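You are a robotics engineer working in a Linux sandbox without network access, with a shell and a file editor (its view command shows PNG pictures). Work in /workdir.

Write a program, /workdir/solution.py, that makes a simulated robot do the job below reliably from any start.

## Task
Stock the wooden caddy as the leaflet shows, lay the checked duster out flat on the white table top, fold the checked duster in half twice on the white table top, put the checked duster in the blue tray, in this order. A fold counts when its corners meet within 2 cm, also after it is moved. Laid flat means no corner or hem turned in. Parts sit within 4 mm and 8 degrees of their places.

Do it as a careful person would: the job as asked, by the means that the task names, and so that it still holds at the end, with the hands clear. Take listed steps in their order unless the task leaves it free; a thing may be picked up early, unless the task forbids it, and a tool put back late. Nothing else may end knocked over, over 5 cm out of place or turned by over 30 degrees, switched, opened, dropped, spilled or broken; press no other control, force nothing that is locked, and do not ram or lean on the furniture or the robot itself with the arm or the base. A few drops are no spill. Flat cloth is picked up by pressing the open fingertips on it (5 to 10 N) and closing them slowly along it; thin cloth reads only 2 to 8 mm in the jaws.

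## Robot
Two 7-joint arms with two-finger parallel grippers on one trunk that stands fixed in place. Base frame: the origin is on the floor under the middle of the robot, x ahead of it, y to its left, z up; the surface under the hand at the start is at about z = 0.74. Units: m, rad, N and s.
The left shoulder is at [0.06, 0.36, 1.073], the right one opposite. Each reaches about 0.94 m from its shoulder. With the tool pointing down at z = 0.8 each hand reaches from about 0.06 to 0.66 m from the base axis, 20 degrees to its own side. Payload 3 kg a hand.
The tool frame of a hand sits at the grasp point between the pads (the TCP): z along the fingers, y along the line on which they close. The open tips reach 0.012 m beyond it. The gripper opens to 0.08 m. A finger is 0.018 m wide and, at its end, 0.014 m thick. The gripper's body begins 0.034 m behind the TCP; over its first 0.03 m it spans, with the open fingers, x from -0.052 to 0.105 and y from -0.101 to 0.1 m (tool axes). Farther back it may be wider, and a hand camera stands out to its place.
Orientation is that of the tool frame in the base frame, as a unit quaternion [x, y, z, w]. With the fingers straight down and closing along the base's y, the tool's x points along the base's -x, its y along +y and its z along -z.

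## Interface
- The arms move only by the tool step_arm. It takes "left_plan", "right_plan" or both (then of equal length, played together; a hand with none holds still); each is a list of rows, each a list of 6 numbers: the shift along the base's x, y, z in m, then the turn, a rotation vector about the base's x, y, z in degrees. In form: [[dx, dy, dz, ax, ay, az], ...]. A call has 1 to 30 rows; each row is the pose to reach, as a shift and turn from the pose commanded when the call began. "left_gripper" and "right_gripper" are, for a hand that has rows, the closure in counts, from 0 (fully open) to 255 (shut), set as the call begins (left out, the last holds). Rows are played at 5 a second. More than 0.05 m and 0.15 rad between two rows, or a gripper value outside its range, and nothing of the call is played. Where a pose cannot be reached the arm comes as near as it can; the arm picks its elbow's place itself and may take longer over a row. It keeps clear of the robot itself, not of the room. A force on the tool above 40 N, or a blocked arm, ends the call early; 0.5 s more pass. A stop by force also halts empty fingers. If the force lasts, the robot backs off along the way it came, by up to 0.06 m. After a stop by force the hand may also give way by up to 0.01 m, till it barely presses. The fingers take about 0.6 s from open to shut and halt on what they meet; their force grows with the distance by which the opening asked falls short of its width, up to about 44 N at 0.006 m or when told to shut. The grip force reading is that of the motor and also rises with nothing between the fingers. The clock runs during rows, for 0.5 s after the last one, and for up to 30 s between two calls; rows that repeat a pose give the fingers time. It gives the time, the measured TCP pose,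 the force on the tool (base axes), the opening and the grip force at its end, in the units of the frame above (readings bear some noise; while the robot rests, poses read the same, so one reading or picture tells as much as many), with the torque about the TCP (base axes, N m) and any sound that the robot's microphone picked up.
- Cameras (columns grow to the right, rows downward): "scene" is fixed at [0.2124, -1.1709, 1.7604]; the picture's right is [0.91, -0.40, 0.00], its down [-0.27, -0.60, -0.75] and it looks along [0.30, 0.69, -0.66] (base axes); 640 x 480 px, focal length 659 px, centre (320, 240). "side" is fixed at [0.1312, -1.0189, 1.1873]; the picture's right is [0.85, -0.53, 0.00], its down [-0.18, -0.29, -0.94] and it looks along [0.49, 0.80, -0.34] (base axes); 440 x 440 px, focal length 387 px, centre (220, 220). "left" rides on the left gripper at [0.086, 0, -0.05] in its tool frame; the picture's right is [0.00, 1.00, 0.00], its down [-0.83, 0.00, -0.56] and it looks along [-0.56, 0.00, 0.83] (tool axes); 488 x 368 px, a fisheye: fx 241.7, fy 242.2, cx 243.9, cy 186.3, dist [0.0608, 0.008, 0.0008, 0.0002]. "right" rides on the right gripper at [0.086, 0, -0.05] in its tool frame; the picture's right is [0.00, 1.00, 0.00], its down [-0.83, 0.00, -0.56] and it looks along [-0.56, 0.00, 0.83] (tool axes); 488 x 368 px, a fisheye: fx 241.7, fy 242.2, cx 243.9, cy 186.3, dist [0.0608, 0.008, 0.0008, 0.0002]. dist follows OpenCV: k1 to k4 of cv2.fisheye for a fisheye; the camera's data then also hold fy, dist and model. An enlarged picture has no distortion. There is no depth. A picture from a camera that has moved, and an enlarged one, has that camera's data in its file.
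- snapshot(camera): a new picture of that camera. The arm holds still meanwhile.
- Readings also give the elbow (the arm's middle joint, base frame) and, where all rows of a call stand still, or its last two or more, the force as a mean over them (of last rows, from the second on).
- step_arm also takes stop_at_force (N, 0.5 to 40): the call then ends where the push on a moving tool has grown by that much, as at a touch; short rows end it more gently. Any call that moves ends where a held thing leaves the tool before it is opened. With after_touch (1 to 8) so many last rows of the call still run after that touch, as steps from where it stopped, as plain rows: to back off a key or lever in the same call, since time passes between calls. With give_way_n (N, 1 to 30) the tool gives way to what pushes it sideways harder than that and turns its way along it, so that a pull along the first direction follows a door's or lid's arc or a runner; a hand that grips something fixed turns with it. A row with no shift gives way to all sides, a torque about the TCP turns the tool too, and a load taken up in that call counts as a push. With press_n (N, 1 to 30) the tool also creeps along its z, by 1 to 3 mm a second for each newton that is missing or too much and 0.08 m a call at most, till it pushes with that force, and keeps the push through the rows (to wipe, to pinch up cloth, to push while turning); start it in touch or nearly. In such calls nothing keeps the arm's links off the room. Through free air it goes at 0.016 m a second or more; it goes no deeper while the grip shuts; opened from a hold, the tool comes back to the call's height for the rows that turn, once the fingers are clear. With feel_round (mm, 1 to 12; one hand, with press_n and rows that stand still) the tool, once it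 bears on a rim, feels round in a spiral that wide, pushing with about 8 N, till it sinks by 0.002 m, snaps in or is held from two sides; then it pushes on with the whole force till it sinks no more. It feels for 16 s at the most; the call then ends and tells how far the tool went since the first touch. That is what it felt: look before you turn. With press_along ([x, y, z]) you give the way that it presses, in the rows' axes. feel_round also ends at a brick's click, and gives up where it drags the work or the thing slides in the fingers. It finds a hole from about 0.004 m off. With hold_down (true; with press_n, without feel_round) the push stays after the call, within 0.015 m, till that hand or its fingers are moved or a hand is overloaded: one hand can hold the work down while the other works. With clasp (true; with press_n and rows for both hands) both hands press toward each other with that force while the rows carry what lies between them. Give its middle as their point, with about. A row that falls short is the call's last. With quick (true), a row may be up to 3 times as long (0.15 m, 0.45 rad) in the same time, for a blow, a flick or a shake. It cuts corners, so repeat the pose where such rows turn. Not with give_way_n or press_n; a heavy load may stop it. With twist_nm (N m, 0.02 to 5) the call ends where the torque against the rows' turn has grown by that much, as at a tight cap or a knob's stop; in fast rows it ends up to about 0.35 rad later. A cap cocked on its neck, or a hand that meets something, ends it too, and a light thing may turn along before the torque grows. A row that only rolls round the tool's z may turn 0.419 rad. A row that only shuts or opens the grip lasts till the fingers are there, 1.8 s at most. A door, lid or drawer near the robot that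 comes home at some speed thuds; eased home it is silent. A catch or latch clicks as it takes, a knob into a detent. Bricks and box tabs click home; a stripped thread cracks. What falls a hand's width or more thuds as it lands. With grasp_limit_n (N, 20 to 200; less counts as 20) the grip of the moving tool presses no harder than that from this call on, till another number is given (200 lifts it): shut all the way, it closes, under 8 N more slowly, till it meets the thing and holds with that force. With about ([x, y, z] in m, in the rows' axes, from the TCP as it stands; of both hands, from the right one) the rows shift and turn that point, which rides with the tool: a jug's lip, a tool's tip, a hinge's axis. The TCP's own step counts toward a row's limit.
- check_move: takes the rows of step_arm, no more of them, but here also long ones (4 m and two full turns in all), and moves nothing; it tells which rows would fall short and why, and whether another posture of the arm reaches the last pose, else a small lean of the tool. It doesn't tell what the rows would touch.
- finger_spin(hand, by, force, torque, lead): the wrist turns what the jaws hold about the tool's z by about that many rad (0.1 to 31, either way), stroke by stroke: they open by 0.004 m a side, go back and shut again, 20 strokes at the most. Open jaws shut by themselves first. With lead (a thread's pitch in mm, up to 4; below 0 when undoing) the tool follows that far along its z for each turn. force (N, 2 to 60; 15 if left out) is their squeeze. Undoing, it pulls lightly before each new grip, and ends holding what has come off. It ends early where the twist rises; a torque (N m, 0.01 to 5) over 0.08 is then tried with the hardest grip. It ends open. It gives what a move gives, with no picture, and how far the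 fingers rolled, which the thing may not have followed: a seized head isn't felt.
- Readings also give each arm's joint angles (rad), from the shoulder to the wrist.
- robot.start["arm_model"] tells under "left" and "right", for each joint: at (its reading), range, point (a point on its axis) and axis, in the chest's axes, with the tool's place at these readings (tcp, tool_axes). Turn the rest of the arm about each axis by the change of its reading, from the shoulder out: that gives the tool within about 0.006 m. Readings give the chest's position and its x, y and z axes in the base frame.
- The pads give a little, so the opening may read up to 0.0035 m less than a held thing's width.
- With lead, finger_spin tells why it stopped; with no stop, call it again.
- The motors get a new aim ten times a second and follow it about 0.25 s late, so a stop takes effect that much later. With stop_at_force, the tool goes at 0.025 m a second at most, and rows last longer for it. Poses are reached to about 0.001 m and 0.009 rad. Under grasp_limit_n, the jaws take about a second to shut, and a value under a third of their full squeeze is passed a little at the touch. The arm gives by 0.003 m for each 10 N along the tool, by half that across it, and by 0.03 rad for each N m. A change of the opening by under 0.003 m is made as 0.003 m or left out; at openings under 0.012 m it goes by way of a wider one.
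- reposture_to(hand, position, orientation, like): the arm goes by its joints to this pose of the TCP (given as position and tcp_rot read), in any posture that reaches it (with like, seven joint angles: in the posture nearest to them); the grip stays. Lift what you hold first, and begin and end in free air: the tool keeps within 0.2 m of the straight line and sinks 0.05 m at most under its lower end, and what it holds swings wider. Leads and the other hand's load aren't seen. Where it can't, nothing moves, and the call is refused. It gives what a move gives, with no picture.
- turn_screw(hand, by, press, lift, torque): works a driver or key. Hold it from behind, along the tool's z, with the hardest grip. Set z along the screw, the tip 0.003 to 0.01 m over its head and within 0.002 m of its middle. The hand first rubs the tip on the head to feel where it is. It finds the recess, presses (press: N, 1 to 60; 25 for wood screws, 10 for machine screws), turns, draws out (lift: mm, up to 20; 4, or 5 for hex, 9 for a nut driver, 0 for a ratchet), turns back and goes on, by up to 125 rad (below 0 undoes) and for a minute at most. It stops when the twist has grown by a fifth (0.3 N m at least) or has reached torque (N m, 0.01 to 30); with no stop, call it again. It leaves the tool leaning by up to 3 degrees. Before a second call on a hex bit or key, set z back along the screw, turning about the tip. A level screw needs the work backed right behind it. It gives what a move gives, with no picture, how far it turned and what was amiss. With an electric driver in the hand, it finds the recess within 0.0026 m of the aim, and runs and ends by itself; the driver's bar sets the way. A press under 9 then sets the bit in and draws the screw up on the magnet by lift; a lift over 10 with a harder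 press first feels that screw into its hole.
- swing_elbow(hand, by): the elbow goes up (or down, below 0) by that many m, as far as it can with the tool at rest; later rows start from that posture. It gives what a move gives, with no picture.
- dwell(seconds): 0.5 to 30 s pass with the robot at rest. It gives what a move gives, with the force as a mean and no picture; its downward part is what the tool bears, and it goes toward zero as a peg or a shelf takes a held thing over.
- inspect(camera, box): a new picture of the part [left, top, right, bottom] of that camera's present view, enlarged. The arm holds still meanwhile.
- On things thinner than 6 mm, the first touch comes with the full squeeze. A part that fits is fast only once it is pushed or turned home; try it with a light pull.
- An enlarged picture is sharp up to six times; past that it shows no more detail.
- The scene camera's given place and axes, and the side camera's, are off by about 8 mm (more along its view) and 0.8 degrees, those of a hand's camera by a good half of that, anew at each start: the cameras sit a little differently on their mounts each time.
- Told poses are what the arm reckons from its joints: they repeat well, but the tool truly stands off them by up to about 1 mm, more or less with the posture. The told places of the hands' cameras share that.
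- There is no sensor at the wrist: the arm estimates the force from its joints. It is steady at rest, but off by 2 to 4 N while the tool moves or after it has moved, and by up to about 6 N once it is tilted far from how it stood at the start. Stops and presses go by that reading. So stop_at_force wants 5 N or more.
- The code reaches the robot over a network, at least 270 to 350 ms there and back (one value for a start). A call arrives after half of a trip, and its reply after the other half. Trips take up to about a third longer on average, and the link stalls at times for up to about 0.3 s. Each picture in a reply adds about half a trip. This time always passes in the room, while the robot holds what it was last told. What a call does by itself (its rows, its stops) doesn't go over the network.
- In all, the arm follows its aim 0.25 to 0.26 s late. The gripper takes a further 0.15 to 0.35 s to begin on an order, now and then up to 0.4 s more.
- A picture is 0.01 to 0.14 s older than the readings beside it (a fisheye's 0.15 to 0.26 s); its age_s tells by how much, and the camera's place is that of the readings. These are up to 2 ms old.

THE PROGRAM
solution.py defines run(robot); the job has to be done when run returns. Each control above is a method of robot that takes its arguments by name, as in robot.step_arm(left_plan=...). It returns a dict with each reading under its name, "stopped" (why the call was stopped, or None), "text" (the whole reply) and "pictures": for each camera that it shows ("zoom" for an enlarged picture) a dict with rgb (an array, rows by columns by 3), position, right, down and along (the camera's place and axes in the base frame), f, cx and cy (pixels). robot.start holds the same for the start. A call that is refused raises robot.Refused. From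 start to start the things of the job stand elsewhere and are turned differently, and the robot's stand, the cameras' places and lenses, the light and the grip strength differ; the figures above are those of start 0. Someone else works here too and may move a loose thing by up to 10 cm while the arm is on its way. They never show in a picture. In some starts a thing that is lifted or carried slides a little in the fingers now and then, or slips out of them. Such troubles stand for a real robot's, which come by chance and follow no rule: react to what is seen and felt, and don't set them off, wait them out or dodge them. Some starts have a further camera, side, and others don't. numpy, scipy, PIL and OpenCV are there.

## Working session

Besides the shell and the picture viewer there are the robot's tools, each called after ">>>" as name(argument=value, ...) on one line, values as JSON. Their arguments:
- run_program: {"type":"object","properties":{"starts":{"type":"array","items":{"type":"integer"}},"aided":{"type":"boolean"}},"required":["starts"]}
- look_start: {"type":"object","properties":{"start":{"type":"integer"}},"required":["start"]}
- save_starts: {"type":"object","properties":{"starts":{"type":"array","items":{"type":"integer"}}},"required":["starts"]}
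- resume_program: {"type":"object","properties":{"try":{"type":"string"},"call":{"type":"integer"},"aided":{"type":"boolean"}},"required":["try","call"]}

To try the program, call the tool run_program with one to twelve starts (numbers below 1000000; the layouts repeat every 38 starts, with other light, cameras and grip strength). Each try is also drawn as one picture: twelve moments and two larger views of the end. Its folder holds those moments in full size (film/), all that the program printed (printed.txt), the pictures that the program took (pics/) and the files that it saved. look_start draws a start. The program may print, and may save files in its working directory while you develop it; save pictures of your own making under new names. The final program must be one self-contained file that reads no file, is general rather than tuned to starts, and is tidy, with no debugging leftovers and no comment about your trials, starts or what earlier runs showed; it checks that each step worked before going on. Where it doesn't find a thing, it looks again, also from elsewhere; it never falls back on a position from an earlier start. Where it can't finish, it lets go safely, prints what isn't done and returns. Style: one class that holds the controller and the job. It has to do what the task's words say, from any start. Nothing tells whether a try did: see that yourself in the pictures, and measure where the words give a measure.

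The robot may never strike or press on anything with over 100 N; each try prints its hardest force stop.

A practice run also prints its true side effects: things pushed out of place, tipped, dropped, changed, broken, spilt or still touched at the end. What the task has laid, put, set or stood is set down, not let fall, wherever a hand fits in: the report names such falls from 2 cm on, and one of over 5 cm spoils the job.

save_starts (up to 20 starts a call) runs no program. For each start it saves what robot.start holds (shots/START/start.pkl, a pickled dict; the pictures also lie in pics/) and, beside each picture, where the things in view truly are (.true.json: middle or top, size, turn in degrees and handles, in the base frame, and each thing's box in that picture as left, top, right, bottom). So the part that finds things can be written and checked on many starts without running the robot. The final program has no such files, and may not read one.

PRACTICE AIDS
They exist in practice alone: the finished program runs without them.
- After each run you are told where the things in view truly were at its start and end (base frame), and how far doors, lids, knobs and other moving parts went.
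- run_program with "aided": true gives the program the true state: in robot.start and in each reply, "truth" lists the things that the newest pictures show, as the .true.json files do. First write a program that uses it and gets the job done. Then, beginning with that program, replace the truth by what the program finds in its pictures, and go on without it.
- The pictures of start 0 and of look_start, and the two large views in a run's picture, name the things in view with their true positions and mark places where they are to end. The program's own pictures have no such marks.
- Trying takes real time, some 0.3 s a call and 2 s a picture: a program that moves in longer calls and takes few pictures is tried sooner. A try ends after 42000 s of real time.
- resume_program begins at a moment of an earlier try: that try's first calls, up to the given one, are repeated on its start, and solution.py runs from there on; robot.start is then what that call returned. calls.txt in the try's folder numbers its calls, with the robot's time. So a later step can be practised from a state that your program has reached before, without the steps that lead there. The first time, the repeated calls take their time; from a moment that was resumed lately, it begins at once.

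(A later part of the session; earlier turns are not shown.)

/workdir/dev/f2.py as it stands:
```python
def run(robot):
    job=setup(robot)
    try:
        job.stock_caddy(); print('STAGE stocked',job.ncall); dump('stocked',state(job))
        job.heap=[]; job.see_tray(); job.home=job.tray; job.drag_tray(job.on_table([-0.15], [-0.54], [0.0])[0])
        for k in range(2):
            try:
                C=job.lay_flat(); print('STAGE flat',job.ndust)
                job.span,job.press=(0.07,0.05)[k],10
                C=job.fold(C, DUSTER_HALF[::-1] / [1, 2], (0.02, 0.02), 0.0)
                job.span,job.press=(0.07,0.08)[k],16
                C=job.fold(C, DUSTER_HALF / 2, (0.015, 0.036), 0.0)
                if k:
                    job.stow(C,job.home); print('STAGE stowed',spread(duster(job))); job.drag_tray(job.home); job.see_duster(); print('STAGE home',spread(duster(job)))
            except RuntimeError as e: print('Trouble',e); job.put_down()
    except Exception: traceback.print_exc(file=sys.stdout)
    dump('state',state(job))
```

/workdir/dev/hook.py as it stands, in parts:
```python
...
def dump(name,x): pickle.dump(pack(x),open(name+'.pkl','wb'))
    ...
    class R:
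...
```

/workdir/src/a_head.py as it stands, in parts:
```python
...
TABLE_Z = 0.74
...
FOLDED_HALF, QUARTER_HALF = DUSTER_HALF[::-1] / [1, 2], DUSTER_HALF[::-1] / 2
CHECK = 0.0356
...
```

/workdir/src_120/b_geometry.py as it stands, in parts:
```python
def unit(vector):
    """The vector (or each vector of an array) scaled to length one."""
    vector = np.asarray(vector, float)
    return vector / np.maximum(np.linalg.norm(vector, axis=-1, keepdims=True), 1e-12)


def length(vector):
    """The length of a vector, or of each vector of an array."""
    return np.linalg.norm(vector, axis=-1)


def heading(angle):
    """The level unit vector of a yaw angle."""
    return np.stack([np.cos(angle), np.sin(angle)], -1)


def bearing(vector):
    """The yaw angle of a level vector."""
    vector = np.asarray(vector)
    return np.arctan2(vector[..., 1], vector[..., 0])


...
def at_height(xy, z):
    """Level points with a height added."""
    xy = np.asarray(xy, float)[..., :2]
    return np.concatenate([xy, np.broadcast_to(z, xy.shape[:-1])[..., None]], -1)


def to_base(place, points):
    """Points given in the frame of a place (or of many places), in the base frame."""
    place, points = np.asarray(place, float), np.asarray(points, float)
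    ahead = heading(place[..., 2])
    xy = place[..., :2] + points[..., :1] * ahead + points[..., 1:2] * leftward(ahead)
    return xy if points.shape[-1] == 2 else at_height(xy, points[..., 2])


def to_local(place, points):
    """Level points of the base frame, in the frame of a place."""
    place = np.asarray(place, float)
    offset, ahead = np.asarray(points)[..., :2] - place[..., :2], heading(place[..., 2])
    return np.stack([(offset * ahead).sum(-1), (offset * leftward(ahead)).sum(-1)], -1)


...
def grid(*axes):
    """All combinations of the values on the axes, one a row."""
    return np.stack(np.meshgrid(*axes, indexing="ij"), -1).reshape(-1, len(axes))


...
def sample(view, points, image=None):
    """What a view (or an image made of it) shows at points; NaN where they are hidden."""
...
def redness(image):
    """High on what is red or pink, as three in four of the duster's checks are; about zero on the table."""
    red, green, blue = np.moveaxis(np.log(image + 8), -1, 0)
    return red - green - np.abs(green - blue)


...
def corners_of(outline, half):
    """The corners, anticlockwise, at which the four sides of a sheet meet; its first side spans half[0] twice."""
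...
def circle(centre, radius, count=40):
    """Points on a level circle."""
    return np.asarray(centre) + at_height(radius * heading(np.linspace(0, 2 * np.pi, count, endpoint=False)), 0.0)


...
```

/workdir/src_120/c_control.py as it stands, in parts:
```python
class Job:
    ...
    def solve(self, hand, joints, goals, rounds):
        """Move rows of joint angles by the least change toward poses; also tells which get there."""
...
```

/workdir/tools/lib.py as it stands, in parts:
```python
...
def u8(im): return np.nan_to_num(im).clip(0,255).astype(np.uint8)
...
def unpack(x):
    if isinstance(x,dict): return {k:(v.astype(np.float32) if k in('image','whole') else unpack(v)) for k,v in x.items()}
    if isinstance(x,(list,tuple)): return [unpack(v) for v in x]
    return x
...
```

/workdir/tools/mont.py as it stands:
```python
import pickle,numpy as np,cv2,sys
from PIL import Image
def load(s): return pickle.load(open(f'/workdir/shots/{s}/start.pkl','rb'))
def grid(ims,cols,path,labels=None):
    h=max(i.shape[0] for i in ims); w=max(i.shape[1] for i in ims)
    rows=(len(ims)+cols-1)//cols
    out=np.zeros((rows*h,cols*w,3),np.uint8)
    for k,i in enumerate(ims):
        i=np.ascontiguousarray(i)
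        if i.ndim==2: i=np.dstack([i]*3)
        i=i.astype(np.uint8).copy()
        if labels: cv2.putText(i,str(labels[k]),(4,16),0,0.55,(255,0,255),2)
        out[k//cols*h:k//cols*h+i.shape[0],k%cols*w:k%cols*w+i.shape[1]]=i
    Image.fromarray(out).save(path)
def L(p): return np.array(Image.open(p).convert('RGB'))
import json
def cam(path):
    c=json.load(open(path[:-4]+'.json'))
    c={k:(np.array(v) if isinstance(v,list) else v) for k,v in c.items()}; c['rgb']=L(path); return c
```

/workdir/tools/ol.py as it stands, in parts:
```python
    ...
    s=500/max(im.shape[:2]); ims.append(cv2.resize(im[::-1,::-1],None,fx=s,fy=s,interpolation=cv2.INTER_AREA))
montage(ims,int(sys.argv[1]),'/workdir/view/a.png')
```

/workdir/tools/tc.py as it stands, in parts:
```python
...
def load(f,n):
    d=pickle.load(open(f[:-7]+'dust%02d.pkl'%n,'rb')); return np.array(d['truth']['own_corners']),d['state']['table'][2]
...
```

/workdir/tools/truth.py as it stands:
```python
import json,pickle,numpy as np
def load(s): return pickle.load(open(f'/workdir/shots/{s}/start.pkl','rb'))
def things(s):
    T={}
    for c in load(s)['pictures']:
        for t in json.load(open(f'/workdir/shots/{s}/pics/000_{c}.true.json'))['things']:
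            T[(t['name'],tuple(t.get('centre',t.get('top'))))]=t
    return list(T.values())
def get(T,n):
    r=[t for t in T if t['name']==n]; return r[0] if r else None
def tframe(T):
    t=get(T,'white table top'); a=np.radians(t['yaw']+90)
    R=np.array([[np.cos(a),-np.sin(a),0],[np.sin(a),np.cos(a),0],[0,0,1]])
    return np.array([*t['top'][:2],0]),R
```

```bash
cd /workdir && cat tools/lib.py | head -80; cat tools/wv.py; cat src/g_look.py; grep -n "def stripes_along" -B1 -A22 src/b_geometry.py; grep -n "def hem_marks" -A40 src/b_geometry.py
```

```text
import sys,glob,types,pickle,time; sys.path.insert(0,'/workdir/tools')
import numpy as np, cv2
import truth as TR
from mont import grid as montage, L
np.set_printoptions(precision=4,suppress=True,linewidth=170)
exec(''.join(open(f).read() for f in sorted(glob.glob('/workdir/src/[a-y]_*.py'))))
def job(s):
    return Job(types.SimpleNamespace(start=TR.load(s)))
def start_views(j): return [j.view_of(p,c) for c,p in j.robot.start['pictures'].items()]
def u8(im): return np.nan_to_num(im).clip(0,255).astype(np.uint8)
def topshow(im): return np.ascontiguousarray(u8(im).swapaxes(0,1)[::-1,::-1])
def unpack(x):
    if isinstance(x,dict): return {k:(v.astype(np.float32) if k in('image','whole') else unpack(v)) for k,v in x.items()}
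    if isinstance(x,(list,tuple)): return [unpack(v) for v in x]
    return x
def undump(p): return unpack(pickle.load(open(p,'rb')))
class Fake:
    """kinematic stand-in for the robot"""
    class Refused(Exception): pass
    def __init__(s,n): s.start=TR.load(n); s.job=None; s.n=0
    def put(s,h,q):
        T=s.job.flange(h,q[None])[0]; return {h+'_position':T[:3,3],h+'_tcp_rot':Rotation.from_matrix(T[:3,:3]).as_quat(),h+'_joint angles':q,'stopped':None,'text':''}
    def reposture_to(s,hand,like,**k): s.n+=1; return s.put(hand,np.array(like))
    def snapshot(s,camera): return {'pictures':{camera:s.start['pictures'][camera]}}
    def step_arm(s,**a):
        r={}
        for h in HANDS:
            if h+'_plan' in a:
                q=s.job.joints(h)[None]; T=s.job.aim[h]
                for row in a[h+'_plan']:
                    q,ok=s.job.solve(h,q,rigid(Rotation.from_rotvec(row[3:],degrees=True).as_matrix()@T[:3,:3],T[:3,3]+row[:3])[None],3)
                r.update(s.put(h,q[0]))
                if h+'_gripper' in a: r[h+'_gripper_width']=max(0.003,0.08*(1-a[h+'_gripper']/255))
        return r
def fake(n):
    r=Fake(n); r.job=Job(r); return r.job

def recal(j,S,more=()):
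    for h in HANDS:
        V,c=S[h]; j.mount[h]=np.eye(4)
        for v in V: j.remount(v)
        j.fit_mount(h,V,j.track_features(V,c))
    for v in [*S['survey'],*more]: j.remount(v)

def truth_job(s):
    j=fake(s); T=TR.things(s); V=start_views(j)
    def pl(n):
        t=TR.get(T,n); return np.array([*t.get('centre',t.get('top'))[:2],np.radians(t['yaw']+90)])
    j.table=pl('white table top'); j.tray=pl('tray'); j.find_leaflet(V)
    for h in HANDS: j.park(h)
    j.caddy=pl('wooden caddy')
    for t in T:
        for sh in (SPOOL,POT,ROLL):
            if sh.name in t['name']: j.loose.append(Part(t['name'].split()[0],sh,at_height(t['centre'],TABLE_Z)))
    j.T=T
    return j
exec(open('/workdir/dev/hook.py').read())
def pic_view(j,f):
    import json
    p=json.load(open(f[:-4]+'.json')); p['rgb']=L(f); cam=f.split('_')[-1][:-4]
    if cam in HANDS:
        told=rigid(np.transpose([p[a] for a in ('right','down','along')]),p['position']); s=j.robot.start; q=s['pictures'][cam]
        t0=rigid(np.transpose([q[a] for a in ('right','down','along')]),q['position']); T=told@np.linalg.inv(t0)@rigid(Rotation.from_quat(s[cam+'_tcp_rot']).as_matrix(),s[cam+'_position'])
        j.readings[cam+'_position']=T[:3,3]; j.readings[cam+'_tcp_rot']=Rotation.from_matrix(T[:3,:3]).as_quat()
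        j.readings[cam+'_joint angles']=j.trace(cam,T[None,None],np.zeros(1))[0][0,0]; j.readings[OTHER[cam]+'_joint angles']=j.rest[OTHER[cam]]
    return j.view_of(p,cam)
def run_job(r,name='state'):
    j=fake(int(r.split('start')[-1])%38); d=pickle.load(open(r+'/%s.pkl'%name,'rb')); restore(j,d.get('state',d)); return j
# wv.py MINRUN: per check of the twice folded duster: true spread (3D, xy), weave, excess
import sys,re,glob,pickle,numpy as np
for f in sorted(glob.glob('runs/*/log.txt')):
    if int(f[5:8])<int(sys.argv[1]): continue
    n=None
    for l in open(f):
        if l.startswith('  DUSTER'): n=int(l.split()[1])
        elif l.startswith('  excess'): ex=np.round([float(x) for x in re.findall(r'-?[\d.]+',l)]).astype(int)
        elif l.startswith('  weave') and n:
            D=np.array(pickle.load(open(f[:-7]+'dust%02d.pkl'%n,'rb'))['truth']['own_corners'])*1000
            w=[float(x) for x in re.findall(r'[01]\.\d+',l)]
            print(f[5:17],n,'3D %.0f xy %.0f'%(np.linalg.norm(D[:,None]-D,axis=-1).max(),np.linalg.norm((D[:,None]-D)[...,:2],axis=-1).max()),'weave %.2f %.2f'%tuple(w),ex)

    # ------------------------------------------------------------ seeing the duster

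    def on_fittings(self, view):
        """The pixels of a view that the stocked caddy and the leaflet take up."""
        return covered(view, [hull_of_block(block(self.caddy, BOARD_HALF, POST_Z))]) | self.on_leaflet(view)

    def duster_outline(self, views):
        """The duster's outline (anticlockwise, a point every 2 mm) in views, and whether the last shows it whole."""
        raster = level_grid(self.table, 0.8, 0.002, TABLE_Z + 0.002)
        layers = []
        for view in views:
            layer = sample(view, raster, np.where(self.on_fittings(view), np.float32("nan"), redness(view["image"])))
            layer[unit(view["frame"][:3, 3] - raster)[..., 2] < 0.55] = np.nan
            layers.append(layer - np.nanpercentile(layer[within(self.table, TABLE_HALF, raster) & (layer > -0.1)], 35))
        red = np.fmin.reduce(layers)
        checks = cv2.morphologyEx(np.uint8(red > 0.09), cv2.MORPH_OPEN, disc(1))
        border = largest_patch(checks, 12)
        if len(border[0]) < 130:
            return None, False
        return evenly(raster[border][:, :2], 0.002), not ndimage.maximum_filter(np.isnan(layers[-1]), 11)[border].any()

    @staticmethod
    def sharpen(view, outline):
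        """An outline drawn anew from an enlarged view, in which even the cream checks are warmer than the table."""
        raster = level_grid(outline.mean(0), 0.36, 0.0015, TABLE_Z + 0.002)
        red, green, blue = np.moveaxis(np.log(sample(view, raster, cv2.GaussianBlur(view["image"], (0, 0), 1.2)) + 8), -1, 0)
        inside = cv2.fillPoly(np.zeros(red.shape, np.uint8), [np.int32((outline - raster[0, 0, :2]) / 0.0015)], 1)
        near, tones = cv2.dilate(inside, disc(13)) > 0, np.nan_to_num(np.dstack([red - blue, -green]))
        tones -= np.median(tones[~near & (red > 4.4)], 0)
        bare = np.float32(~near & (np.abs(tones) < [0.08, 0.4]).all(-1))[..., None].repeat(2, -1)
        tones -= cv2.GaussianBlur(tones * bare, (0, 0), 12) / (cv2.GaussianBlur(bare, (0, 0), 12) + 1e-3)
        warmth, shade = np.moveaxis(tones, -1, 0)
        warm = warmth > np.maximum(0.3 * cv2.dilate(warmth, disc(3)), np.maximum(0.35 * shade, 0.035))
        cloth = cv2.morphologyEx(np.uint8(np.where(np.isnan(red), inside, near & warm)), cv2.MORPH_OPEN, disc(1))
        cloth = np.uint8(ndimage.binary_propagation(cloth & inside, mask=cloth))
        return evenly(raster[largest_patch(cloth, 8)][:, :2], 0.002)

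    def see_duster(self, aside=0.0):
        """The duster's outline, seen from above where it last lay or, failing that, sought over the whole table.

        aside turns the camera, for a second opinion.
        """
        views, outline = [], None
        for turn, beyond in ((0.0, 0.04), (0.0, 0.07), (-0.8, 0.04), (0.8, 0.0), (-1.4, 0.07)):
            yaw = self.table[2] + turn + aside
            view = self.look_at(self.duster + beyond * heading(yaw), 0.47, slant=0.15 + 2 * beyond, yaw=yaw)
            views += [] if view is None else [view]
            outline, whole = self.duster_outline(views) if views else (None, False)
            if outline is None:
                outline, whole = self.duster_outline(self.survey(0.05 * turn))[0], False
            if outline is not None:
                self.duster = (outline.min(0) + outline.max(0)) / 2
            if whole:
                views = [self.enlarge(view, at_height(self.duster, TABLE_Z), length(outline - self.duster).max() + 0.02)]
                outline = self.sharpen(views[0], outline)
                break
        if outline is None:
            raise RuntimeError("the duster was not found")
        self.note_duster(views, outline)  # dev
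        self.duster_view = views[-1]
        return outline
311-
312:def stripes_along(view, start, end):
313-    """The duster's stripes about a line, as a complex number.
314-
315-    Its size, up to about 1, tells how well they run along the line, and its angle where a red one lies to the left.
316-    """
317-    offsets = CHECK * np.arange(-7.5, 8) / 8
318-    points = np.linspace(start, end, 40) + offsets[:, None, None] * unit(leftward(end - start))
319-    tones = np.nan_to_num(redness(sample(view, at_height(points, TABLE_Z + 0.004))))
320-    return (tones.mean(1) * np.exp(2j * np.pi * offsets / CHECK)).mean() / (0.45 * tones.std() + 1e-6)
321-
322-
323-def hems_of(outline, marks):
324-    """The stretches of hem in an outline: their points, and at which of their two ends they meet another squarely."""
325-    kinds = np.round(ndimage.median_filter(marks, 21, mode="wrap")).clip(-1, 1)
326-    square, cut = np.zeros(len(outline), bool), 0
327-    for tip in tips_of(outline):
328-        cut = length(outline - tip[:2]).argmin()
329-        sides = (cut + np.outer([1, -1], np.arange(30))) % len(outline)
330-        kinds[sides[:, :15]], kinds[cut] = kinds[sides[:, 15:16]], 0
331-        square[sides[:, 1]] = abs(tip[3] - np.pi / 2) < 0.45 and np.abs(marks[sides[:, 14:]].mean(1)).min() > 0.55
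332-    runs = [list(run) for kind, run in itertools.groupby(np.roll(np.arange(len(outline)), -cut), kinds.item) if kind]
333-    return [(outline[run], square[[run[0], run[-1]]]) for run in runs]
334-
299:def hem_marks(view, outline):
300-    """Along an outline: about 1 on a red hem, -1 on a cream one, and unsteady on a fold.
301-
302-    The first stripe runs along every hem at the same distance from it.
303-    """
304-    ways = ndimage.uniform_filter1d(np.roll(outline, -9, 0) - np.roll(outline, 9, 0), 9, axis=0, mode="wrap")
305-    places = np.c_[ndimage.uniform_filter1d(outline, 17, axis=0, mode="wrap"), bearing(ways)]
306-    patch = CHECK * grid(np.arange(-3.5, 4) / 8, np.arange(1, 13) / 12)
307-    points = at_height(to_base(places[:, None], patch), TABLE_Z + 0.004)
308-    tones = np.nan_to_num(sample(view, points, redness(view["image"])))
309-    return (tones * np.cos(2 * np.pi * (patch[:, 1] - HEM_STRIPE) / CHECK)).mean(1) / (0.45 * tones.std() + 1e-6)
310-
311-
312-def stripes_along(view, start, end):
313-    """The duster's stripes about a line, as a complex number.
314-
315-    Its size, up to about 1, tells how well they run along the line, and its angle where a red one lies to the left.
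316-    """
317-    offsets = CHECK * np.arange(-7.5, 8) / 8
318-    points = np.linspace(start, end, 40) + offsets[:, None, None] * unit(leftward(end - start))
319-    tones = np.nan_to_num(redness(sample(view, at_height(points, TABLE_Z + 0.004))))
320-    return (tones.mean(1) * np.exp(2j * np.pi * offsets / CHECK)).mean() / (0.45 * tones.std() + 1e-6)
321-
322-
323-def hems_of(outline, marks):
324-    """The stretches of hem in an outline: their points, and at which of their two ends they meet another squarely."""
325-    kinds = np.round(ndimage.median_filter(marks, 21, mode="wrap")).clip(-1, 1)
326-    square, cut = np.zeros(len(outline), bool), 0
327-    for tip in tips_of(outline):
328-        cut = length(outline - tip[:2]).argmin()
329-        sides = (cut + np.outer([1, -1], np.arange(30))) % len(outline)
330-        kinds[sides[:, :15]], kinds[cut] = kinds[sides[:, 15:16]], 0
331-        square[sides[:, 1]] = abs(tip[3] - np.pi / 2) < 0.45 and np.abs(marks[sides[:, 14:]].mean(1)).min() > 0.55
332-    runs = [list(run) for kind, run in itertools.groupby(np.roll(np.arange(len(outline)), -cut), kinds.item) if kind]
333-    return [(outline[run], square[[run[0], run[-1]]]) for run in runs]
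334-
335-
336-def share_open(outline):
337-    """The share of the whole duster that an outline takes in."""
338-    return cv2.contourArea(np.float32(outline)) / np.prod(2 * DUSTER_HALF)
339-
```

```bash
cd /workdir && cat > tools/ck.py <<'EOF'
# collect the checks of the twice folded duster
from lib import *
import re,os
C=[]
for f in sorted(glob.glob('/workdir/runs/*/log.txt')):
    r=f.split('/')[-2]
    if int(r[:3])<int(sys.argv[1]): continue
    n=None; ready=False
    for l in open(f):
        if l.startswith('  DUSTER'): n=int(l.split()[1])
        elif l.startswith('READY'): ready=True
        elif l.startswith('STAGE flat'): ready=False
        elif l.startswith('  weave') and n:
            d=pickle.load(open(f[:-7]+'dust%02d.pkl'%n,'rb'))
            if not C: print(d.keys())
            C.append((r,n,ready,d))
pickle.dump(C,open('/tmp/checks.pkl','wb')); print(len(C))
EOF
cd tools && python3 ck.py 105; grep -n "def note_duster" -A25 ../dev/hook.py; grep -n "def corners_of" -A25 ../src/b_geometry.py; grep -n "def enlarge" -A16 ../src/*.py;  grep -n "def look_at" -A30 ../src/*.py
```

```text
dict_keys(['views', 'outline', 'truth', 'state', 'call'])
113
34:    def note_duster(views,outline):
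35-        job.ndust=getattr(job,'ndust',0)+1; d=job.truth.get('checked duster')
36-        if d: D=np.array(d['own_corners']); print('  DUSTER',job.ndust,D[:,:2].tolist(),'adj',np.round(length(D-np.roll(D,-1,0))*1000),d['top_z'],d['lies_open'])
37-        dump('dust%02d'%job.ndust,dict(views=[{k:v for k,v in w.items() if k!='whole'} for w in views],outline=outline,truth=d,state=state(job),call=job.ncall))
38-    def note_fold(tag,plan):
39-        if not job.truth or tag=='drawn': return
40-        for h in HANDS if tag in('shut','over') else ['right'] if tag=='drawn' else []: job.order('inspect',camera=h,box=[144,130,344,330])
41-        if tag=='end': return
42-        F=np.array([*to_base(job.table,[-TABLE_HALF[0],0]),job.table[2]]); D=TC(job); X=np.c_[to_local(F,D),D[:,2]-TABLE_Z]*1000
43-        if tag=='start': job.corder=np.lexsort((-X[:,1],X[:,0]>100)); job.cmid=X[:,1].mean()
44-        print('  P',tag,np.round(X[job.corder]-[0,job.cmid,0]).astype(int).tolist(),*['%s %s w%.1f'%(h[0],np.round(np.r_[to_local(F,job.pose(h)[:3,3]),job.pose(h)[2,3]-PINCH_Z]*1000-[0,job.cmid,0]),job.opening(h)*1000) for h in HANDS],'draw %d'%(1000*job.draw))
45-    job.note_fold=note_fold; job.span,job.press=0.07,10; job.rounds=10
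46-    job.note_duster=note_duster; job.note_hang=job.note_action=lambda:None
47-    job.note_stray=note_stray; job.note_held=note_held; job.note_trouble=note_trouble
48-    return job
49-def pack(x):
50-    if isinstance(x,dict): return {k:(v.astype(np.float16) if k in('image','whole') else pack(v)) for k,v in x.items()}
51-    if isinstance(x,(list,tuple)): return [pack(v) for v in x]
52-    return x
53-def dump(name,x): pickle.dump(pack(x),open(name+'.pkl','wb'))
54-def state(j):
55-    d={k:getattr(j,k,None) for k in ('table','tray','leaflet','caddy','heap','duster','home','mount','gains','rest','arms')}
56-    d['loose']=[(p.colour,p.shape.name,p.spot,p.axis) for p in j.loose]; d['seated']=[STOCK.index(p) for p in j.seated]; return d
57-def restore(j,d):
58-    SH={s.name:s for s in (SPOOL,POT,ROLL)}
59-    for k,v in d.items(): setattr(j,k,v)
386:def corners_of(outline, half):
387-    """The corners, anticlockwise, at which the four sides of a sheet meet; its first side spans half[0] twice."""
388-    outline = hull_line(outline)
389-    local = to_local(sheet_fit(outline, half), outline)
390-    local = (local - local.min(0)) / np.ptp(local, axis=0) - 0.5
391-    sides = [line_through(outline[(local @ way > 0) & (np.abs(local @ leftward(way)) < 0.8 * (local @ way))])
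392-             for way in heading(np.arange(4) * np.pi / 2)]
393-    return np.array([crossing(sides[k], sides[k - 3]) for k in range(4)])
394-
395-
396-def lies_flat(outline, marks, slack):
397-    """Whether an outline is four whole, straight hems with their corners, give or take slack."""
398-    corners = corners_of(outline, DUSTER_HALF)
399-    excess = length(corners - np.roll(corners, -1, 0)) - np.tile(2 * DUSTER_HALF, 2)
400-    ways = outline - along_sides(corners, 14)[:, None]
401-    misses, marks = length(ways).min(1), marks[length(ways).argmin(1)].reshape(-1, 4)[1:-1]
402-    print("  lies", np.round(np.r_[excess, misses[:4].max(), misses[4:-4].max()] * 1000), marks.mean(0).round(2))  # dev
403-    return (np.abs(excess - 0.002).max() < 0.012 + slack and misses.max() < 0.012 + slack / 4
404-            and (marks.mean(0)[:2] * marks.mean(0)[2:]).max() < -0.4)
405-
406-
407-def tracks_of(grip, rows):
408-    """Each hand's rows of x, y, yaw and z, as a grip (each hand's place in it) goes along rows."""
409-    return {hand: np.c_[to_base(rows[:, :3], place[:2]), rows[:, 2] + place[2], rows[:, 3]]
410-            for hand, place in grip.items()}
411-
../src/d_see.py:40:    def enlarge(self, view, point, reach):
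../src/d_see.py-41-        """A new, enlarged view of what lies within reach of a point in a hand camera's last view."""
../src/d_see.py-42-        half = reach * view["focal"][0] / length(point - view["frame"][:3, 3])
../src/d_see.py-43-        box = np.clip(project(view, point) + [[-half], [half]], 0, view["image"].shape[1::-1])
../src/d_see.py-44-        reply = self.order("inspect", camera=view["camera"], box=np.round(box).astype(int).ravel().tolist())
../src/d_see.py-45-        return self.view_of(reply["pictures"]["zoom"], view["camera"])
../src/d_see.py-46-
../src/d_see.py-47-    def viewpoints(self, hand, target, height, yaw=None, slant=0.3):
../src/d_see.py-48-        """Choices of poses whose camera, height above a point, sees it from about slant off the vertical."""
../src/d_see.py-49-        outward = bearing(target[:2] - self.arms[hand]["points"][0, :2])
../src/d_see.py-50-        wanted = self.table[2] if yaw is None else yaw
../src/d_see.py-51-        choices = []
../src/d_see.py-52-        for turn, extra, tilt in grid([0, -0.4, 0.4, -0.8, 0.8], [0, 0.15, 0.3, 0.45], [0, 0.25, 0.5]):
../src/d_see.py-53-            ahead = heading(wanted + turn)
../src/d_see.py-54-            eye = at_height(target[:2] - height * np.tan(slant + extra) * ahead, TABLE_Z + height)
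../src/d_see.py-55-            pose = camera_pose(eye, wanted + turn, tilt * heading(outward) + (slant + extra - 0.45) * ahead)
../src/d_see.py-56-            choices.append((abs(turn) + 3 * extra + 3 * tilt + 30 * max(0.25 - pose[0, 3], 0), [pose]))
../src/d_see.py:59:    def look_at(self, target, height, hands=HANDS, margin=0.025, **how):
../src/d_see.py-60-        """A view of a point of the table from the hand camera that gets there best, or None. One that glares comes second."""
../src/d_see.py-61-        plans = [self.plan({hand: self.viewpoints(hand, target, height, **how)}, margin=margin) for hand in hands]
../src/d_see.py-62-        costs = [plan[hand]["cost"] + length(target[:2] - self.arms[hand]["points"][0, :2]) if plan else np.inf
../src/d_see.py-63-                 for hand, plan in zip(hands, plans)]
../src/d_see.py-64-        for k in np.argsort(np.add(costs, [9 * (np.max(self.gains.get(hand, 1.0)) < GLARE_GAIN) for hand in hands]))[:np.isfinite(costs).sum()]:
../src/d_see.py-65-            with suppress(RuntimeError):
../src/d_see.py-66-                self.take_up(plans[k])
../src/d_see.py-67-                return self.look(hands[k])
../src/d_see.py-68-        return None
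../src/d_see.py-69-
../src/d_see.py-70-    @staticmethod
../src/d_see.py-71-    def track_features(views, centre):
../src/d_see.py-72-        """The pixels (views x features, NaN if lost) of small features of the things about a centre."""
../src/d_see.py-73-        step, level = 0.001, TABLE_Z + 0.025
../src/d_see.py-74-        raster = level_grid(centre, 0.26, step, level)
../src/d_see.py-75-        pictures, valid = [], []
../src/d_see.py-76-        for view in views:
../src/d_see.py-77-            grey = np.log(sample(view, raster)[..., 1] + 15)
../src/d_see.py-78-            seen = np.isfinite(grey)
../src/d_see.py-79-            grey = np.where(seen, grey, np.nanmean(grey))
../src/d_see.py-80-            detail = cv2.GaussianBlur(grey, (0, 0), 1.0) - cv2.GaussianBlur(grey, (0, 0), 8.0)
../src/d_see.py-81-            pictures.append(np.clip(128 + 110 * detail, 0, 255).astype(np.uint8))
../src/d_see.py-82-            valid.append(ndimage.minimum_filter(seen, 25, mode="constant").astype(np.uint8))
../src/d_see.py-83-        first = cv2.goodFeaturesToTrack(pictures[0], 250, 0.02, 8, mask=valid[0], blockSize=9)
../src/d_see.py-84-        if first is None:
../src/d_see.py-85-            raise RuntimeError("the camera shows nothing to take its bearings by")
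../src/d_see.py-86-        tracks = [first[:, 0]]
../src/d_see.py-87-        for picture, seen in zip(pictures[1:], valid[1:]):
../src/d_see.py-88-            there, found, _ = cv2.calcOpticalFlowPyrLK(pictures[0], picture, first, None, winSize=(15, 15), maxLevel=3)
../src/d_see.py-89-            back, _, _ = cv2.calcOpticalFlowPyrLK(picture, pictures[0], there, None, winSize=(15, 15), maxLevel=3)
```

```bash
cd /workdir/tools && cat > ck2.py <<'EOF'
from lib import *
C=pickle.load(open('/tmp/checks.pkl','rb')); out=[]
for r,n,ready,d in C:
    d=unpack(d); view=d['views'][-1]; t=d['state']['table']; c=corners_of(d['outline'],QUARTER_HALF); facing=t[2]+np.pi*ready
    c=np.roll(c,2*((c[0]-c[1])@heading(facing)<0),0)
    D=np.array(d['truth']['own_corners']); sp=length(D[:,None]-D).max()*1000
    if sp>100: continue
    u,v=unit(c[1]-c[0]),unit(c[3]-c[0]); z=TABLE_Z+0.005+0.004*ready
    U,V=np.meshgrid(np.arange(-20,180,0.5)/1000,np.arange(-20,230,0.5)/1000,indexing='ij')
    im=sample(view,at_height(c[0]+U[...,None]*u+V[...,None]*v,z))
    loc=np.linalg.solve(np.c_[u,v],(D[:,:2]-c[0]).T).T*1000
    out.append(dict(r=r,n=n,ready=ready,sp=sp,im=im,loc=loc,z=(D[:,2]-TABLE_Z)*1000,view=view,c=c,outline=d['outline']))
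pickle.dump(out,open('/tmp/checks2.pkl','wb'))
EOF
python3 ck2.py; cat > ck3.py <<'EOF'
from lib import *
O=pickle.load(open('/tmp/checks2.pkl','rb')); ims=[]
for a in sys.argv[1:]:
    r,n=a.split(':'); o=[o for o in O if o['r'].replace('start','')==r and o['n']==int(n)][0]
    im=np.ascontiguousarray(u8(o['im']))
    for p in o['loc']: cv2.circle(im,(int((p[1]+20)*2),int((p[0]+20)*2)),2,(0,255,0),-1)
    cv2.putText(im,'%s %.0f'%(a,o['sp']),(150,20),0,0.6,(0,0,255),2); ims.append(im)
while len(ims)%3: ims.append(ims[0]*0)
cv2.imwrite('/workdir/view/a.png',np.vstack([np.hstack(ims[k:k+3]) for k in range(0,len(ims),3)])[...,::-1])
EOF
python3 ck3.py 121_305:28 121_305:34 121_302:14 121_302:40 121_296:20 121_300:25 121_299:15 121_299:21 121_296:57
```

```text
(no output)
```

View /workdir/view/a.png

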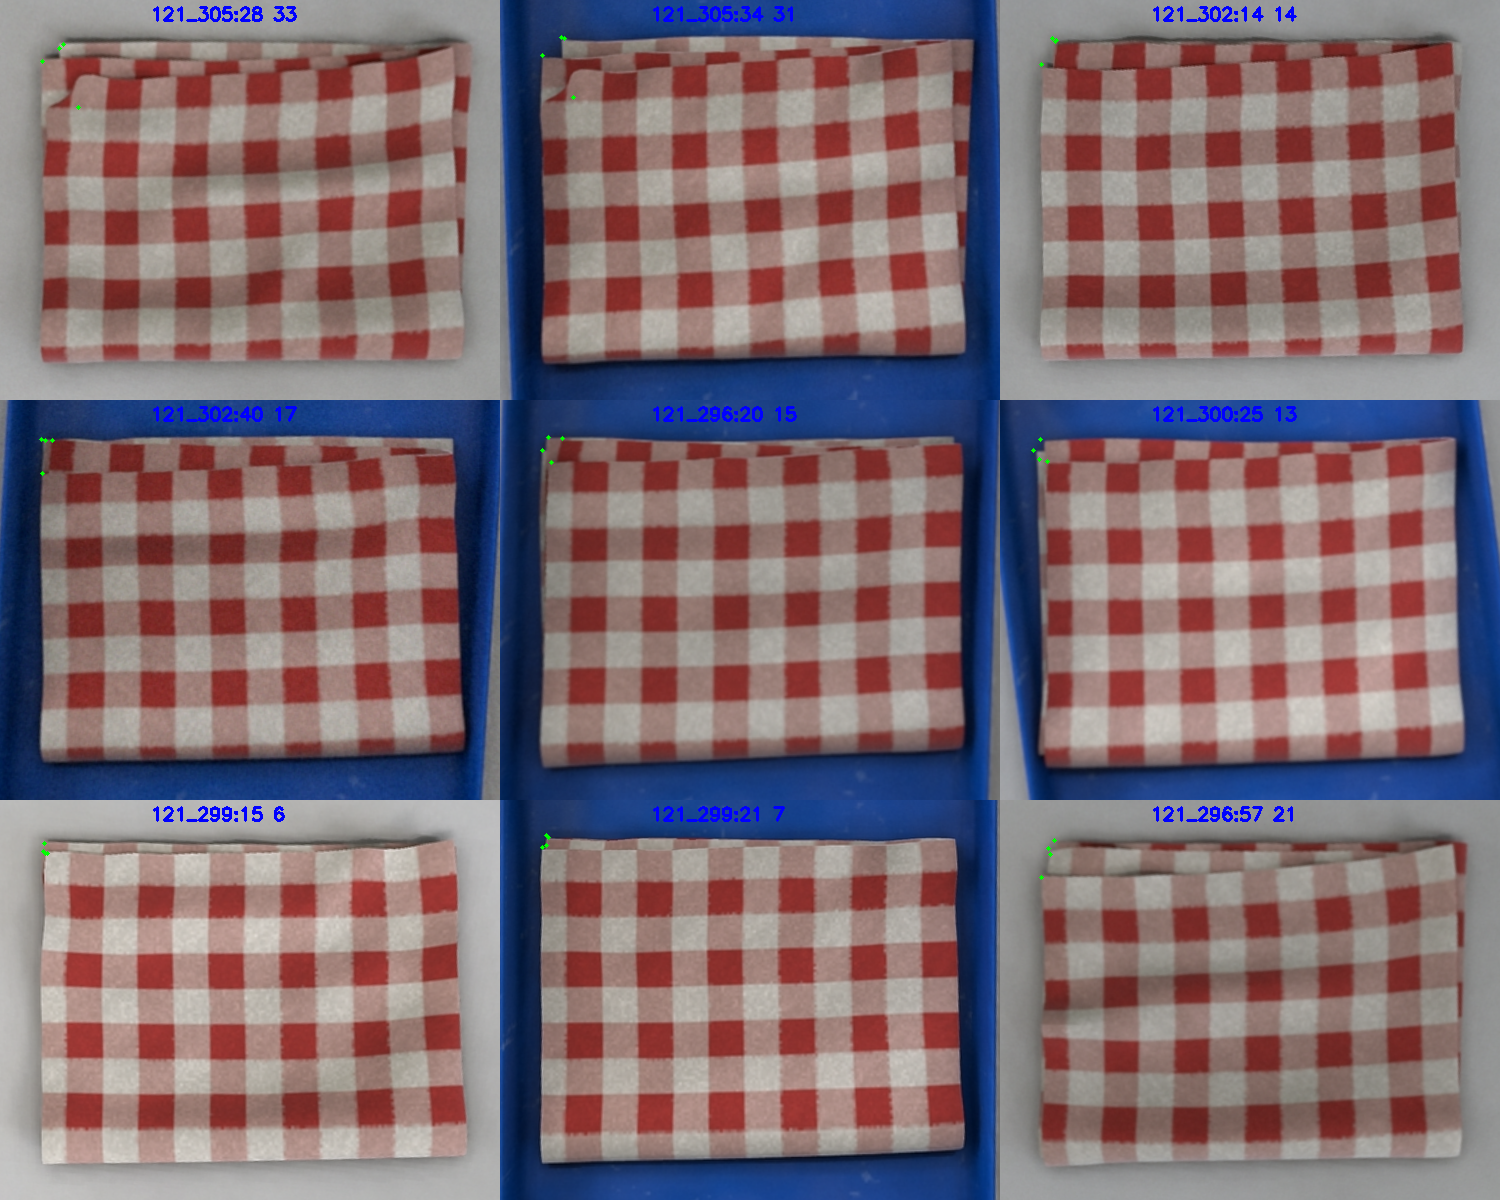

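```bash
cd /workdir/tools && cat > ck4.py <<'EOF'
from lib import *
O=pickle.load(open('/tmp/checks2.pkl','rb')); R=[]
def fit(view,c,z,size,reach=0.017):
    place=[*c[0],bearing(c[1]-c[0])]
    offs=grid(np.arange(-0.002,0.0181,0.001),np.arange(-0.002,0.0181,0.001),np.arange(-0.12,0.13,0.06)); offs=offs[length(offs[:,:2].clip(0))<=reach]
    places=to_base(place,offs); places[:,2]+=place[2]
    patch=grid(*[np.arange(0.002,size,0.002)]*2)
    tones=np.nan_to_num(sample(view,at_height(to_base(places[:,None],patch),z),redness(view['image']).clip(-0.05,None)))
    waves=np.clip(3*np.cos(2*np.pi*(patch-[0.0055,0.004])/CHECK),-1,1); waves-=waves.mean(0); waves/=waves.std(0)
    like=np.abs(tones@waves/len(patch)).sum(1)/(2**0.5*tones.std(1))
    return like.max(),offs[like.argmax()]
for o in O:
    z=TABLE_Z+0.005+0.004*o['ready']; top=o['loc'][o['z'].argmax()]
    a,pa=fit(o['view'],o['c'],z,0.031); b,pb=fit(o['view'],o['c'],z,0.049)
    R.append((a,'%s %2d %d sp%3.0f top%4.0f%4.0f z%3.0f | %.3f%4.0f%4.0f | %.3f%4.0f%4.0f'%(o['r'].replace('start',''),o['n'],o['ready'],o['sp'],*top,np.ptp(o['z']),a,*pa[:2]*1000,b,*pb[:2]*1000),o['sp']))
for k,(_,s,sp) in enumerate(sorted(R)):
    if k<40 or sp>17: print(k,s)
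EOF
python3 ck4.py; grep -n "def redness" -A6 ../src/b_geometry.py; grep -n "def to_base" -A10 ../src/b_geometry.py
```

```text
0 118_278 16 0 sp 23 top  22   1 z  5 | 0.541  -2  -1 | 0.533  17   0
1 121_305 34 1 sp 31 top  -1  12 z  6 | 0.679  16   1 | 0.839  17   0
2 121_305 28 0 sp 33 top   4  10 z  6 | 0.711   6  -1 | 0.792  16   5
3 112_268 13 0 sp 24 top   6  13 z 20 | 0.739  14   9 | 0.685  15  -2
4 114_268 11 0 sp 29 top   4   3 z 13 | 0.802  16   5 | 0.837  16   5
5 121_296 57 0 sp 21 top  19   1 z  8 | 0.814  17   0 | 0.818  16   4
6 107_249 11 0 sp 30 top  27  11 z 29 | 0.834   8   6 | 0.821  10   5
7 118_267 15 0 sp 17 top   9  10 z 12 | 0.840   7   3 | 0.804   6   3
8 115_268 11 0 sp 55 top   7  52 z 19 | 0.860  14   4 | 0.817  14   4
9 116_268 14 0 sp 29 top   9  10 z 13 | 0.872   5  10 | 0.867   5   9
10 112_268 20 1 sp 22 top   1  12 z 14 | 0.883  15   8 | 0.883  14   9
11 118_270 21 1 sp 19 top   0   4 z  8 | 0.884  16   1 | 0.883  17   0
12 120_291 47 0 sp 20 top  16   6 z 11 | 0.886  14   5 | 0.910  16   3
13 121_295 24 0 sp 18 top  18   2 z  7 | 0.886  17   0 | 0.877  17   0
14 121_297 17 0 sp  8 top   6   5 z  6 | 0.887   4   4 | 0.910   5   3
15 107_235 14 0 sp 18 top   9  13 z  5 | 0.888   8  10 | 0.863   7  10
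16 112_273 20 0 sp 18 top   8  14 z  7 | 0.890   8  11 | 0.867   8   9
17 112_272 15 0 sp 13 top  11  12 z  8 | 0.890  11  11 | 0.922  10  10
18 118_281 44 0 sp 18 top  12   1 z  9 | 0.891  14  -2 | 0.842  13  -2
19 120_285 14 0 sp 18 top  12   3 z  6 | 0.891  12   0 | 0.911  14  -1
20 112_270 35 1 sp 27 top  13   3 z 17 | 0.893  13   0 | 0.874  12   0
21 121_300 19 0 sp 12 top  11  10 z  8 | 0.893   9   6 | 0.903  11   5
22 118_278 32 0 sp 14 top  14   7 z  7 | 0.895  16   5 | 0.886  15   5
23 112_272 21 1 sp 15 top  10   8 z  7 | 0.895  11   6 | 0.907  11   5
24 107_243 14 0 sp 12 top  10   4 z 12 | 0.896  10   0 | 0.892  10   0
25 121_302 62 0 sp 13 top   2   5 z 11 | 0.896  12   2 | 0.883  11   1
26 107_245 14 0 sp 17 top   9   7 z 12 | 0.896   6   5 | 0.907   6   4
27 120_290 17 0 sp 10 top   2   5 z  8 | 0.897   5   2 | 0.862   4   2
28 112_270 31 0 sp 18 top  15   5 z 11 | 0.897  15   1 | 0.888  14   1
29 118_274 19 0 sp 11 top   5   6 z  9 | 0.897   4   4 | 0.879   4   3
30 117_268 11 0 sp 11 top   1   9 z  8 | 0.897  10   1 | 0.884   9   1
31 120_289 16 0 sp 15 top  11  -1 z  5 | 0.898  11   0 | 0.911  11  -1
32 121_300 25 1 sp 13 top  11   4 z  9 | 0.898  11   3 | 0.922  12   2
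33 118_252 23 0 sp  8 top   5   3 z  6 | 0.898   5   0 | 0.862   5   0
34 118_252 31 1 sp 19 top  -2  11 z  7 | 0.898  16   5 | 0.856  16   5
35 121_297 27 1 sp  7 top   4   6 z  5 | 0.898   3   3 | 0.903   3   1
36 118_270 16 0 sp 18 top  16   8 z  5 | 0.899  15   6 | 0.878  16   5
37 107_240 15 1 sp 12 top   3   2 z 11 | 0.899   5   0 | 0.887   4   1
38 121_303 21 0 sp 14 top   2   7 z  8 | 0.899   2   3 | 0.876   1   4
39 118_267 20 1 sp 17 top  10   7 z 15 | 0.900   7   3 | 0.850   7   1
44 114_268 38 1 sp 20 top  18   3 z 13 | 0.901  15   1 | 0.892  14   1
46 114_268 32 0 sp 17 top  19   3 z 15 | 0.903  15   0 | 0.891  14   1
47 112_273 25 1 sp 19 top  -2  17 z  7 | 0.904  13   7 | 0.889  11   8
53 120_285 19 1 sp 20 top  14   1 z  5 | 0.905  14   1 | 0.928  15   0
60 121_303 27 1 sp 18 top   2   6 z 11 | 0.908   3   3 | 0.888   3   3
82 121_302 40 1 sp 17 top  17   1 z  5 | 0.914  16   0 | 0.879  16   0
90 107_249 46 0 sp 29 top  16   2 z 15 | 0.916  15   1 | 0.878  14   1
103 107_232 14 0 sp 17 top   9   1 z  7 | 0.921  11  -2 | 0.881   9  -1
107 107_249 53 1 sp 31 top  17   1 z 16 | 0.925  15   0 | 0.885  15   0
232:def redness(image):
233-    """High on what is red or pink, as three in four of the duster's checks are; about zero on the table."""
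234-    red, green, blue = np.moveaxis(np.log(image + 8), -1, 0)
235-    return red - green - np.abs(green - blue)
236-
237-
238-def reddish(image):
39:def to_base(place, points):
40-    """Points given in the frame of a place (or of many places), in the base frame."""
41-    place, points = np.asarray(place, float), np.asarray(points, float)
42-    ahead = heading(place[..., 2])
43-    xy = place[..., :2] + points[..., :1] * ahead + points[..., 1:2] * leftward(ahead)
44-    return xy if points.shape[-1] == 2 else at_height(xy, points[..., 2])
45-
46-
47-def to_local(place, points):
48-    """Level points of the base frame, in the frame of a place."""
49-    place = np.asarray(place, float)
```

```bash
cd /workdir/tools && cat > ck5.py <<'EOF'
exec(open('ck4.py').read().split('for o in O')[0])
for o in O:
    z=TABLE_Z+0.005+0.004*o['ready']; c=o['c']
    a,pa=fit(o['view'],c,z,0.031,0.02)
    loc=to_local([*c[0],bearing(c[1]-c[0])],o['outline']); m=loc[length(loc)<0.025].min(0)
    xy=length(o['loc'][:,None]-o['loc']).max()
    if a>0.87: R.append((o['sp'],'%s %2d %d sp%3.0f xy%3.0f z%3.0f | %.3f%4.0f%4.0f  out%4.0f%4.0f | d%3.0f d2%3.0f'%(o['r'].replace('start',''),o['n'],o['ready'],o['sp'],xy,np.ptp(o['z']),a,*pa[:2]*1000,*m*1000,length(pa[:2])*1000,length(pa[:2]-m)*1000),xy,length(pa[:2])*1000,length(pa[:2]-m)*1000))
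for k,r in enumerate(sorted(R)):
    if r[0]>16.5 or r[3]>13.5 or r[4]>15: print(k,r[1])
X=np.array([[r[0],*r[2:]] for r in R]); print(np.corrcoef(X.T))
EOF
python3 ck5.py
```

```text
1 112_271 24 1 sp  6 xy  4 z  6 | 0.917  18   2  out   0   1 | d 18 d2 18
9 107_243 20 1 sp  9 xy  8 z  7 | 0.918   7  17  out   0   1 | d 18 d2 18
15 107_240 11 0 sp  9 xy  4 z  9 | 0.914   8  18  out   1   0 | d 20 d2 19
18 121_301 20 1 sp  9 xy  6 z  8 | 0.916   8  18  out  -0   0 | d 20 d2 20
31 117_268 11 0 sp 11 xy 11 z  8 | 0.902  12  16  out   0   1 | d 20 d2 19
36 121_302 67 1 sp 12 xy  9 z 11 | 0.924  10  17  out  -0   1 | d 20 d2 19
38 120_289 24 1 sp 12 xy 12 z  4 | 0.905   4  18  out   1   0 | d 18 d2 18
39 107_240 15 1 sp 12 xy  7 z 11 | 0.904   4  18  out   0  -0 | d 18 d2 18
41 107_243 14 0 sp 12 xy  8 z 12 | 0.914  10  17  out   1   1 | d 20 d2 18
51 112_272 15 0 sp 13 xy 13 z  8 | 0.890  11  11  out   0  -0 | d 16 d2 15
53 118_275 20 1 sp 13 xy 13 z  6 | 0.913   5  17  out  -0   0 | d 18 d2 18
55 118_275 15 0 sp 14 xy 13 z  7 | 0.918   8  17  out  -0   0 | d 19 d2 19
59 107_245 20 1 sp 14 xy 14 z  9 | 0.913   7  18  out   0   0 | d 19 d2 19
60 118_278 32 0 sp 14 xy 13 z  7 | 0.895  16   5  out   0  -0 | d 17 d2 16
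62 107_255 16 0 sp 14 xy 13 z  8 | 0.911  15   2  out   1   1 | d 15 d2 14
63 121_302 14 0 sp 14 xy 14 z  5 | 0.913  15   0  out   1   0 | d 15 d2 14
65 121_302 35 0 sp 14 xy 14 z  6 | 0.913  15   0  out  -0   1 | d 15 d2 15
66 120_284 17 0 sp 14 xy 14 z  6 | 0.915  15  -1  out  -0   1 | d 15 d2 15
67 120_289 16 0 sp 15 xy 14 z  5 | 0.903  10  16  out   1   0 | d 19 d2 18
69 120_293 25 0 sp 15 xy 15 z  5 | 0.918  14   0  out   0  -0 | d 14 d2 14
72 118_279 16 0 sp 16 xy 16 z  4 | 0.906   2  14  out   0  -0 | d 14 d2 14
74 107_255 21 1 sp 16 xy 15 z  7 | 0.926  14   0  out   0   0 | d 14 d2 14
76 118_281 17 0 sp 16 xy 16 z  4 | 0.908  15   2  out  -0   0 | d 15 d2 16
77 107_232 21 1 sp 17 xy 16 z  6 | 0.911   9  -1  out   0   0 | d  9 d2  9
78 107_232 14 0 sp 17 xy 16 z  7 | 0.921  11  -2  out  -0   1 | d 11 d2 11
79 107_245 14 0 sp 17 xy 17 z 12 | 0.896   6   5  out  -1   0 | d  8 d2  8
80 118_267 20 1 sp 17 xy 10 z 15 | 0.900   7   3  out   1   2 | d  8 d2  6
81 114_268 32 0 sp 17 xy 16 z 15 | 0.903  15   0  out   0  -0 | d 15 d2 15
82 121_302 40 1 sp 17 xy 17 z  5 | 0.914  16   0  out   0   0 | d 16 d2 16
83 121_303 27 1 sp 18 xy 17 z 11 | 0.908   3   3  out   0   0 | d  4 d2  4
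84 107_235 14 0 sp 18 xy 18 z  5 | 0.888   8  10  out   0   0 | d 13 d2 13
85 112_270 31 0 sp 18 xy 14 z 11 | 0.897  15   1  out  -0   1 | d 15 d2 15
86 118_270 16 0 sp 18 xy 17 z  5 | 0.913  17   6  out  -0   0 | d 18 d2 18
87 112_273 20 0 sp 18 xy 17 z  7 | 0.890   8  11  out   0   0 | d 14 d2 13
88 118_281 44 0 sp 18 xy 16 z  9 | 0.891  14  -2  out   0   3 | d 14 d2 15
89 121_295 24 0 sp 18 xy 17 z  7 | 0.901  18  -1  out   1   0 | d 18 d2 17
90 120_285 14 0 sp 18 xy 18 z  6 | 0.891  12   0  out   3   1 | d 12 d2  9
91 118_270 21 1 sp 19 xy 18 z  8 | 0.895  18   0  out  -1   2 | d 18 d2 19
92 112_273 25 1 sp 19 xy 18 z  7 | 0.904  13   7  out   0   1 | d 15 d2 14
93 118_252 31 1 sp 19 xy 18 z  7 | 0.898  16   5  out  -0   0 | d 17 d2 17
94 120_285 19 1 sp 20 xy 20 z  5 | 0.905  14   1  out   3   0 | d 14 d2 11
95 114_268 38 1 sp 20 xy 19 z 13 | 0.901  15   1  out   1  -0 | d 15 d2 14
96 120_291 47 0 sp 20 xy 17 z 11 | 0.886  14   5  out  -0  -0 | d 15 d2 15
97 112_268 20 1 sp 22 xy 19 z 14 | 0.905  16   9  out   0   1 | d 18 d2 17
98 112_270 35 1 sp 27 xy 20 z 17 | 0.893  13   0  out   1   1 | d 13 d2 12
99 107_249 46 0 sp 29 xy 30 z 15 | 0.916  15   1  out   1   0 | d 15 d2 15
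100 116_268 14 0 sp 29 xy 28 z 13 | 0.872   5  10  out   2   1 | d 11 d2 10
101 107_249 53 1 sp 31 xy 27 z 16 | 0.925  15   0  out   0  -0 | d 15 d2 15
[[1.     0.9431 0.3725 0.3514]
 [0.9431 1.     0.3816 0.3667]
 [0.3725 0.3816 1.     0.9919]
 [0.3514 0.3667 0.9919 1.    ]]
```

```bash
cd /workdir && python3 tools/f2.py 118 > /tmp/f2.txt; cat > /tmp/rg.py <<'EOF'
import re,numpy as np
np.set_printoptions(precision=2,suppress=True,linewidth=150)
X=[];Y=[]
for l in open('/tmp/f2.txt'):
    if l.startswith('121_305'): continue
    new=l.startswith('121'); e=[float(x) for x in re.search(r'\| end\s*(-?\d+)\s+(-?\d+)',l).groups()]
    ex=np.array([float(x) for x in re.search(r'ex \[(.*)\]',l).group(1).split()])
    over=float(re.search(r'over\s*(-?\d+) end',l).group(1))
    cor=np.clip(ex-(11.5 if new else 3.5),0,30)
    X.append([1,*ex.clip(0),cor[0]+4*new,cor[1]+4*new]); Y.append([min(e),max(e),np.mean(e),over])
X,Y=np.array(X),np.array(Y)
for cols in ([0,1,2,3,4],[0,1,2,3],[0,1,3]):
    A=X[:,cols]; b=np.linalg.lstsq(A,Y,rcond=None)[0]; r=Y-A@b
    print(cols); print(b.T, r.std(0), Y.std(0)); print(np.sqrt(np.diag(np.linalg.inv(A.T@A)))*r.std(0)[2])
EOF
python3 /tmp/rg.py
```

```text
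[0, 1, 2, 3, 4]
[[-0.25  0.17  0.3  -0.79 -0.55]
 [ 7.24  0.04  0.24 -0.57 -0.53]
 [ 3.49  0.1   0.27 -0.68 -0.54]
 [ 2.66  0.18  0.08 -0.48  0.08]] [4.72 2.93 3.2  3.83] [6.19 4.8  5.05 4.19]
[1.26 0.22 0.19 0.28 0.23]
[0, 1, 2, 3]
[[ 0.35  0.14 -0.13 -0.77]
 [ 7.81  0.01 -0.18 -0.55]
 [ 4.08  0.08 -0.16 -0.66]
 [ 2.57  0.18  0.14 -0.48]] [4.87 3.15 3.41 3.83] [6.19 4.8  5.05 4.19]
[1.31 0.23 0.07 0.3 ]
[0, 1, 3]
[[-1.44  0.32 -1.02]
 [ 5.49  0.25 -0.88]
 [ 2.02  0.28 -0.95]
 [ 4.48 -0.01 -0.21]] [4.99 3.46 3.64 4.01] [6.19 4.8  5.05 4.19]
[1.05 0.23 0.29]
```

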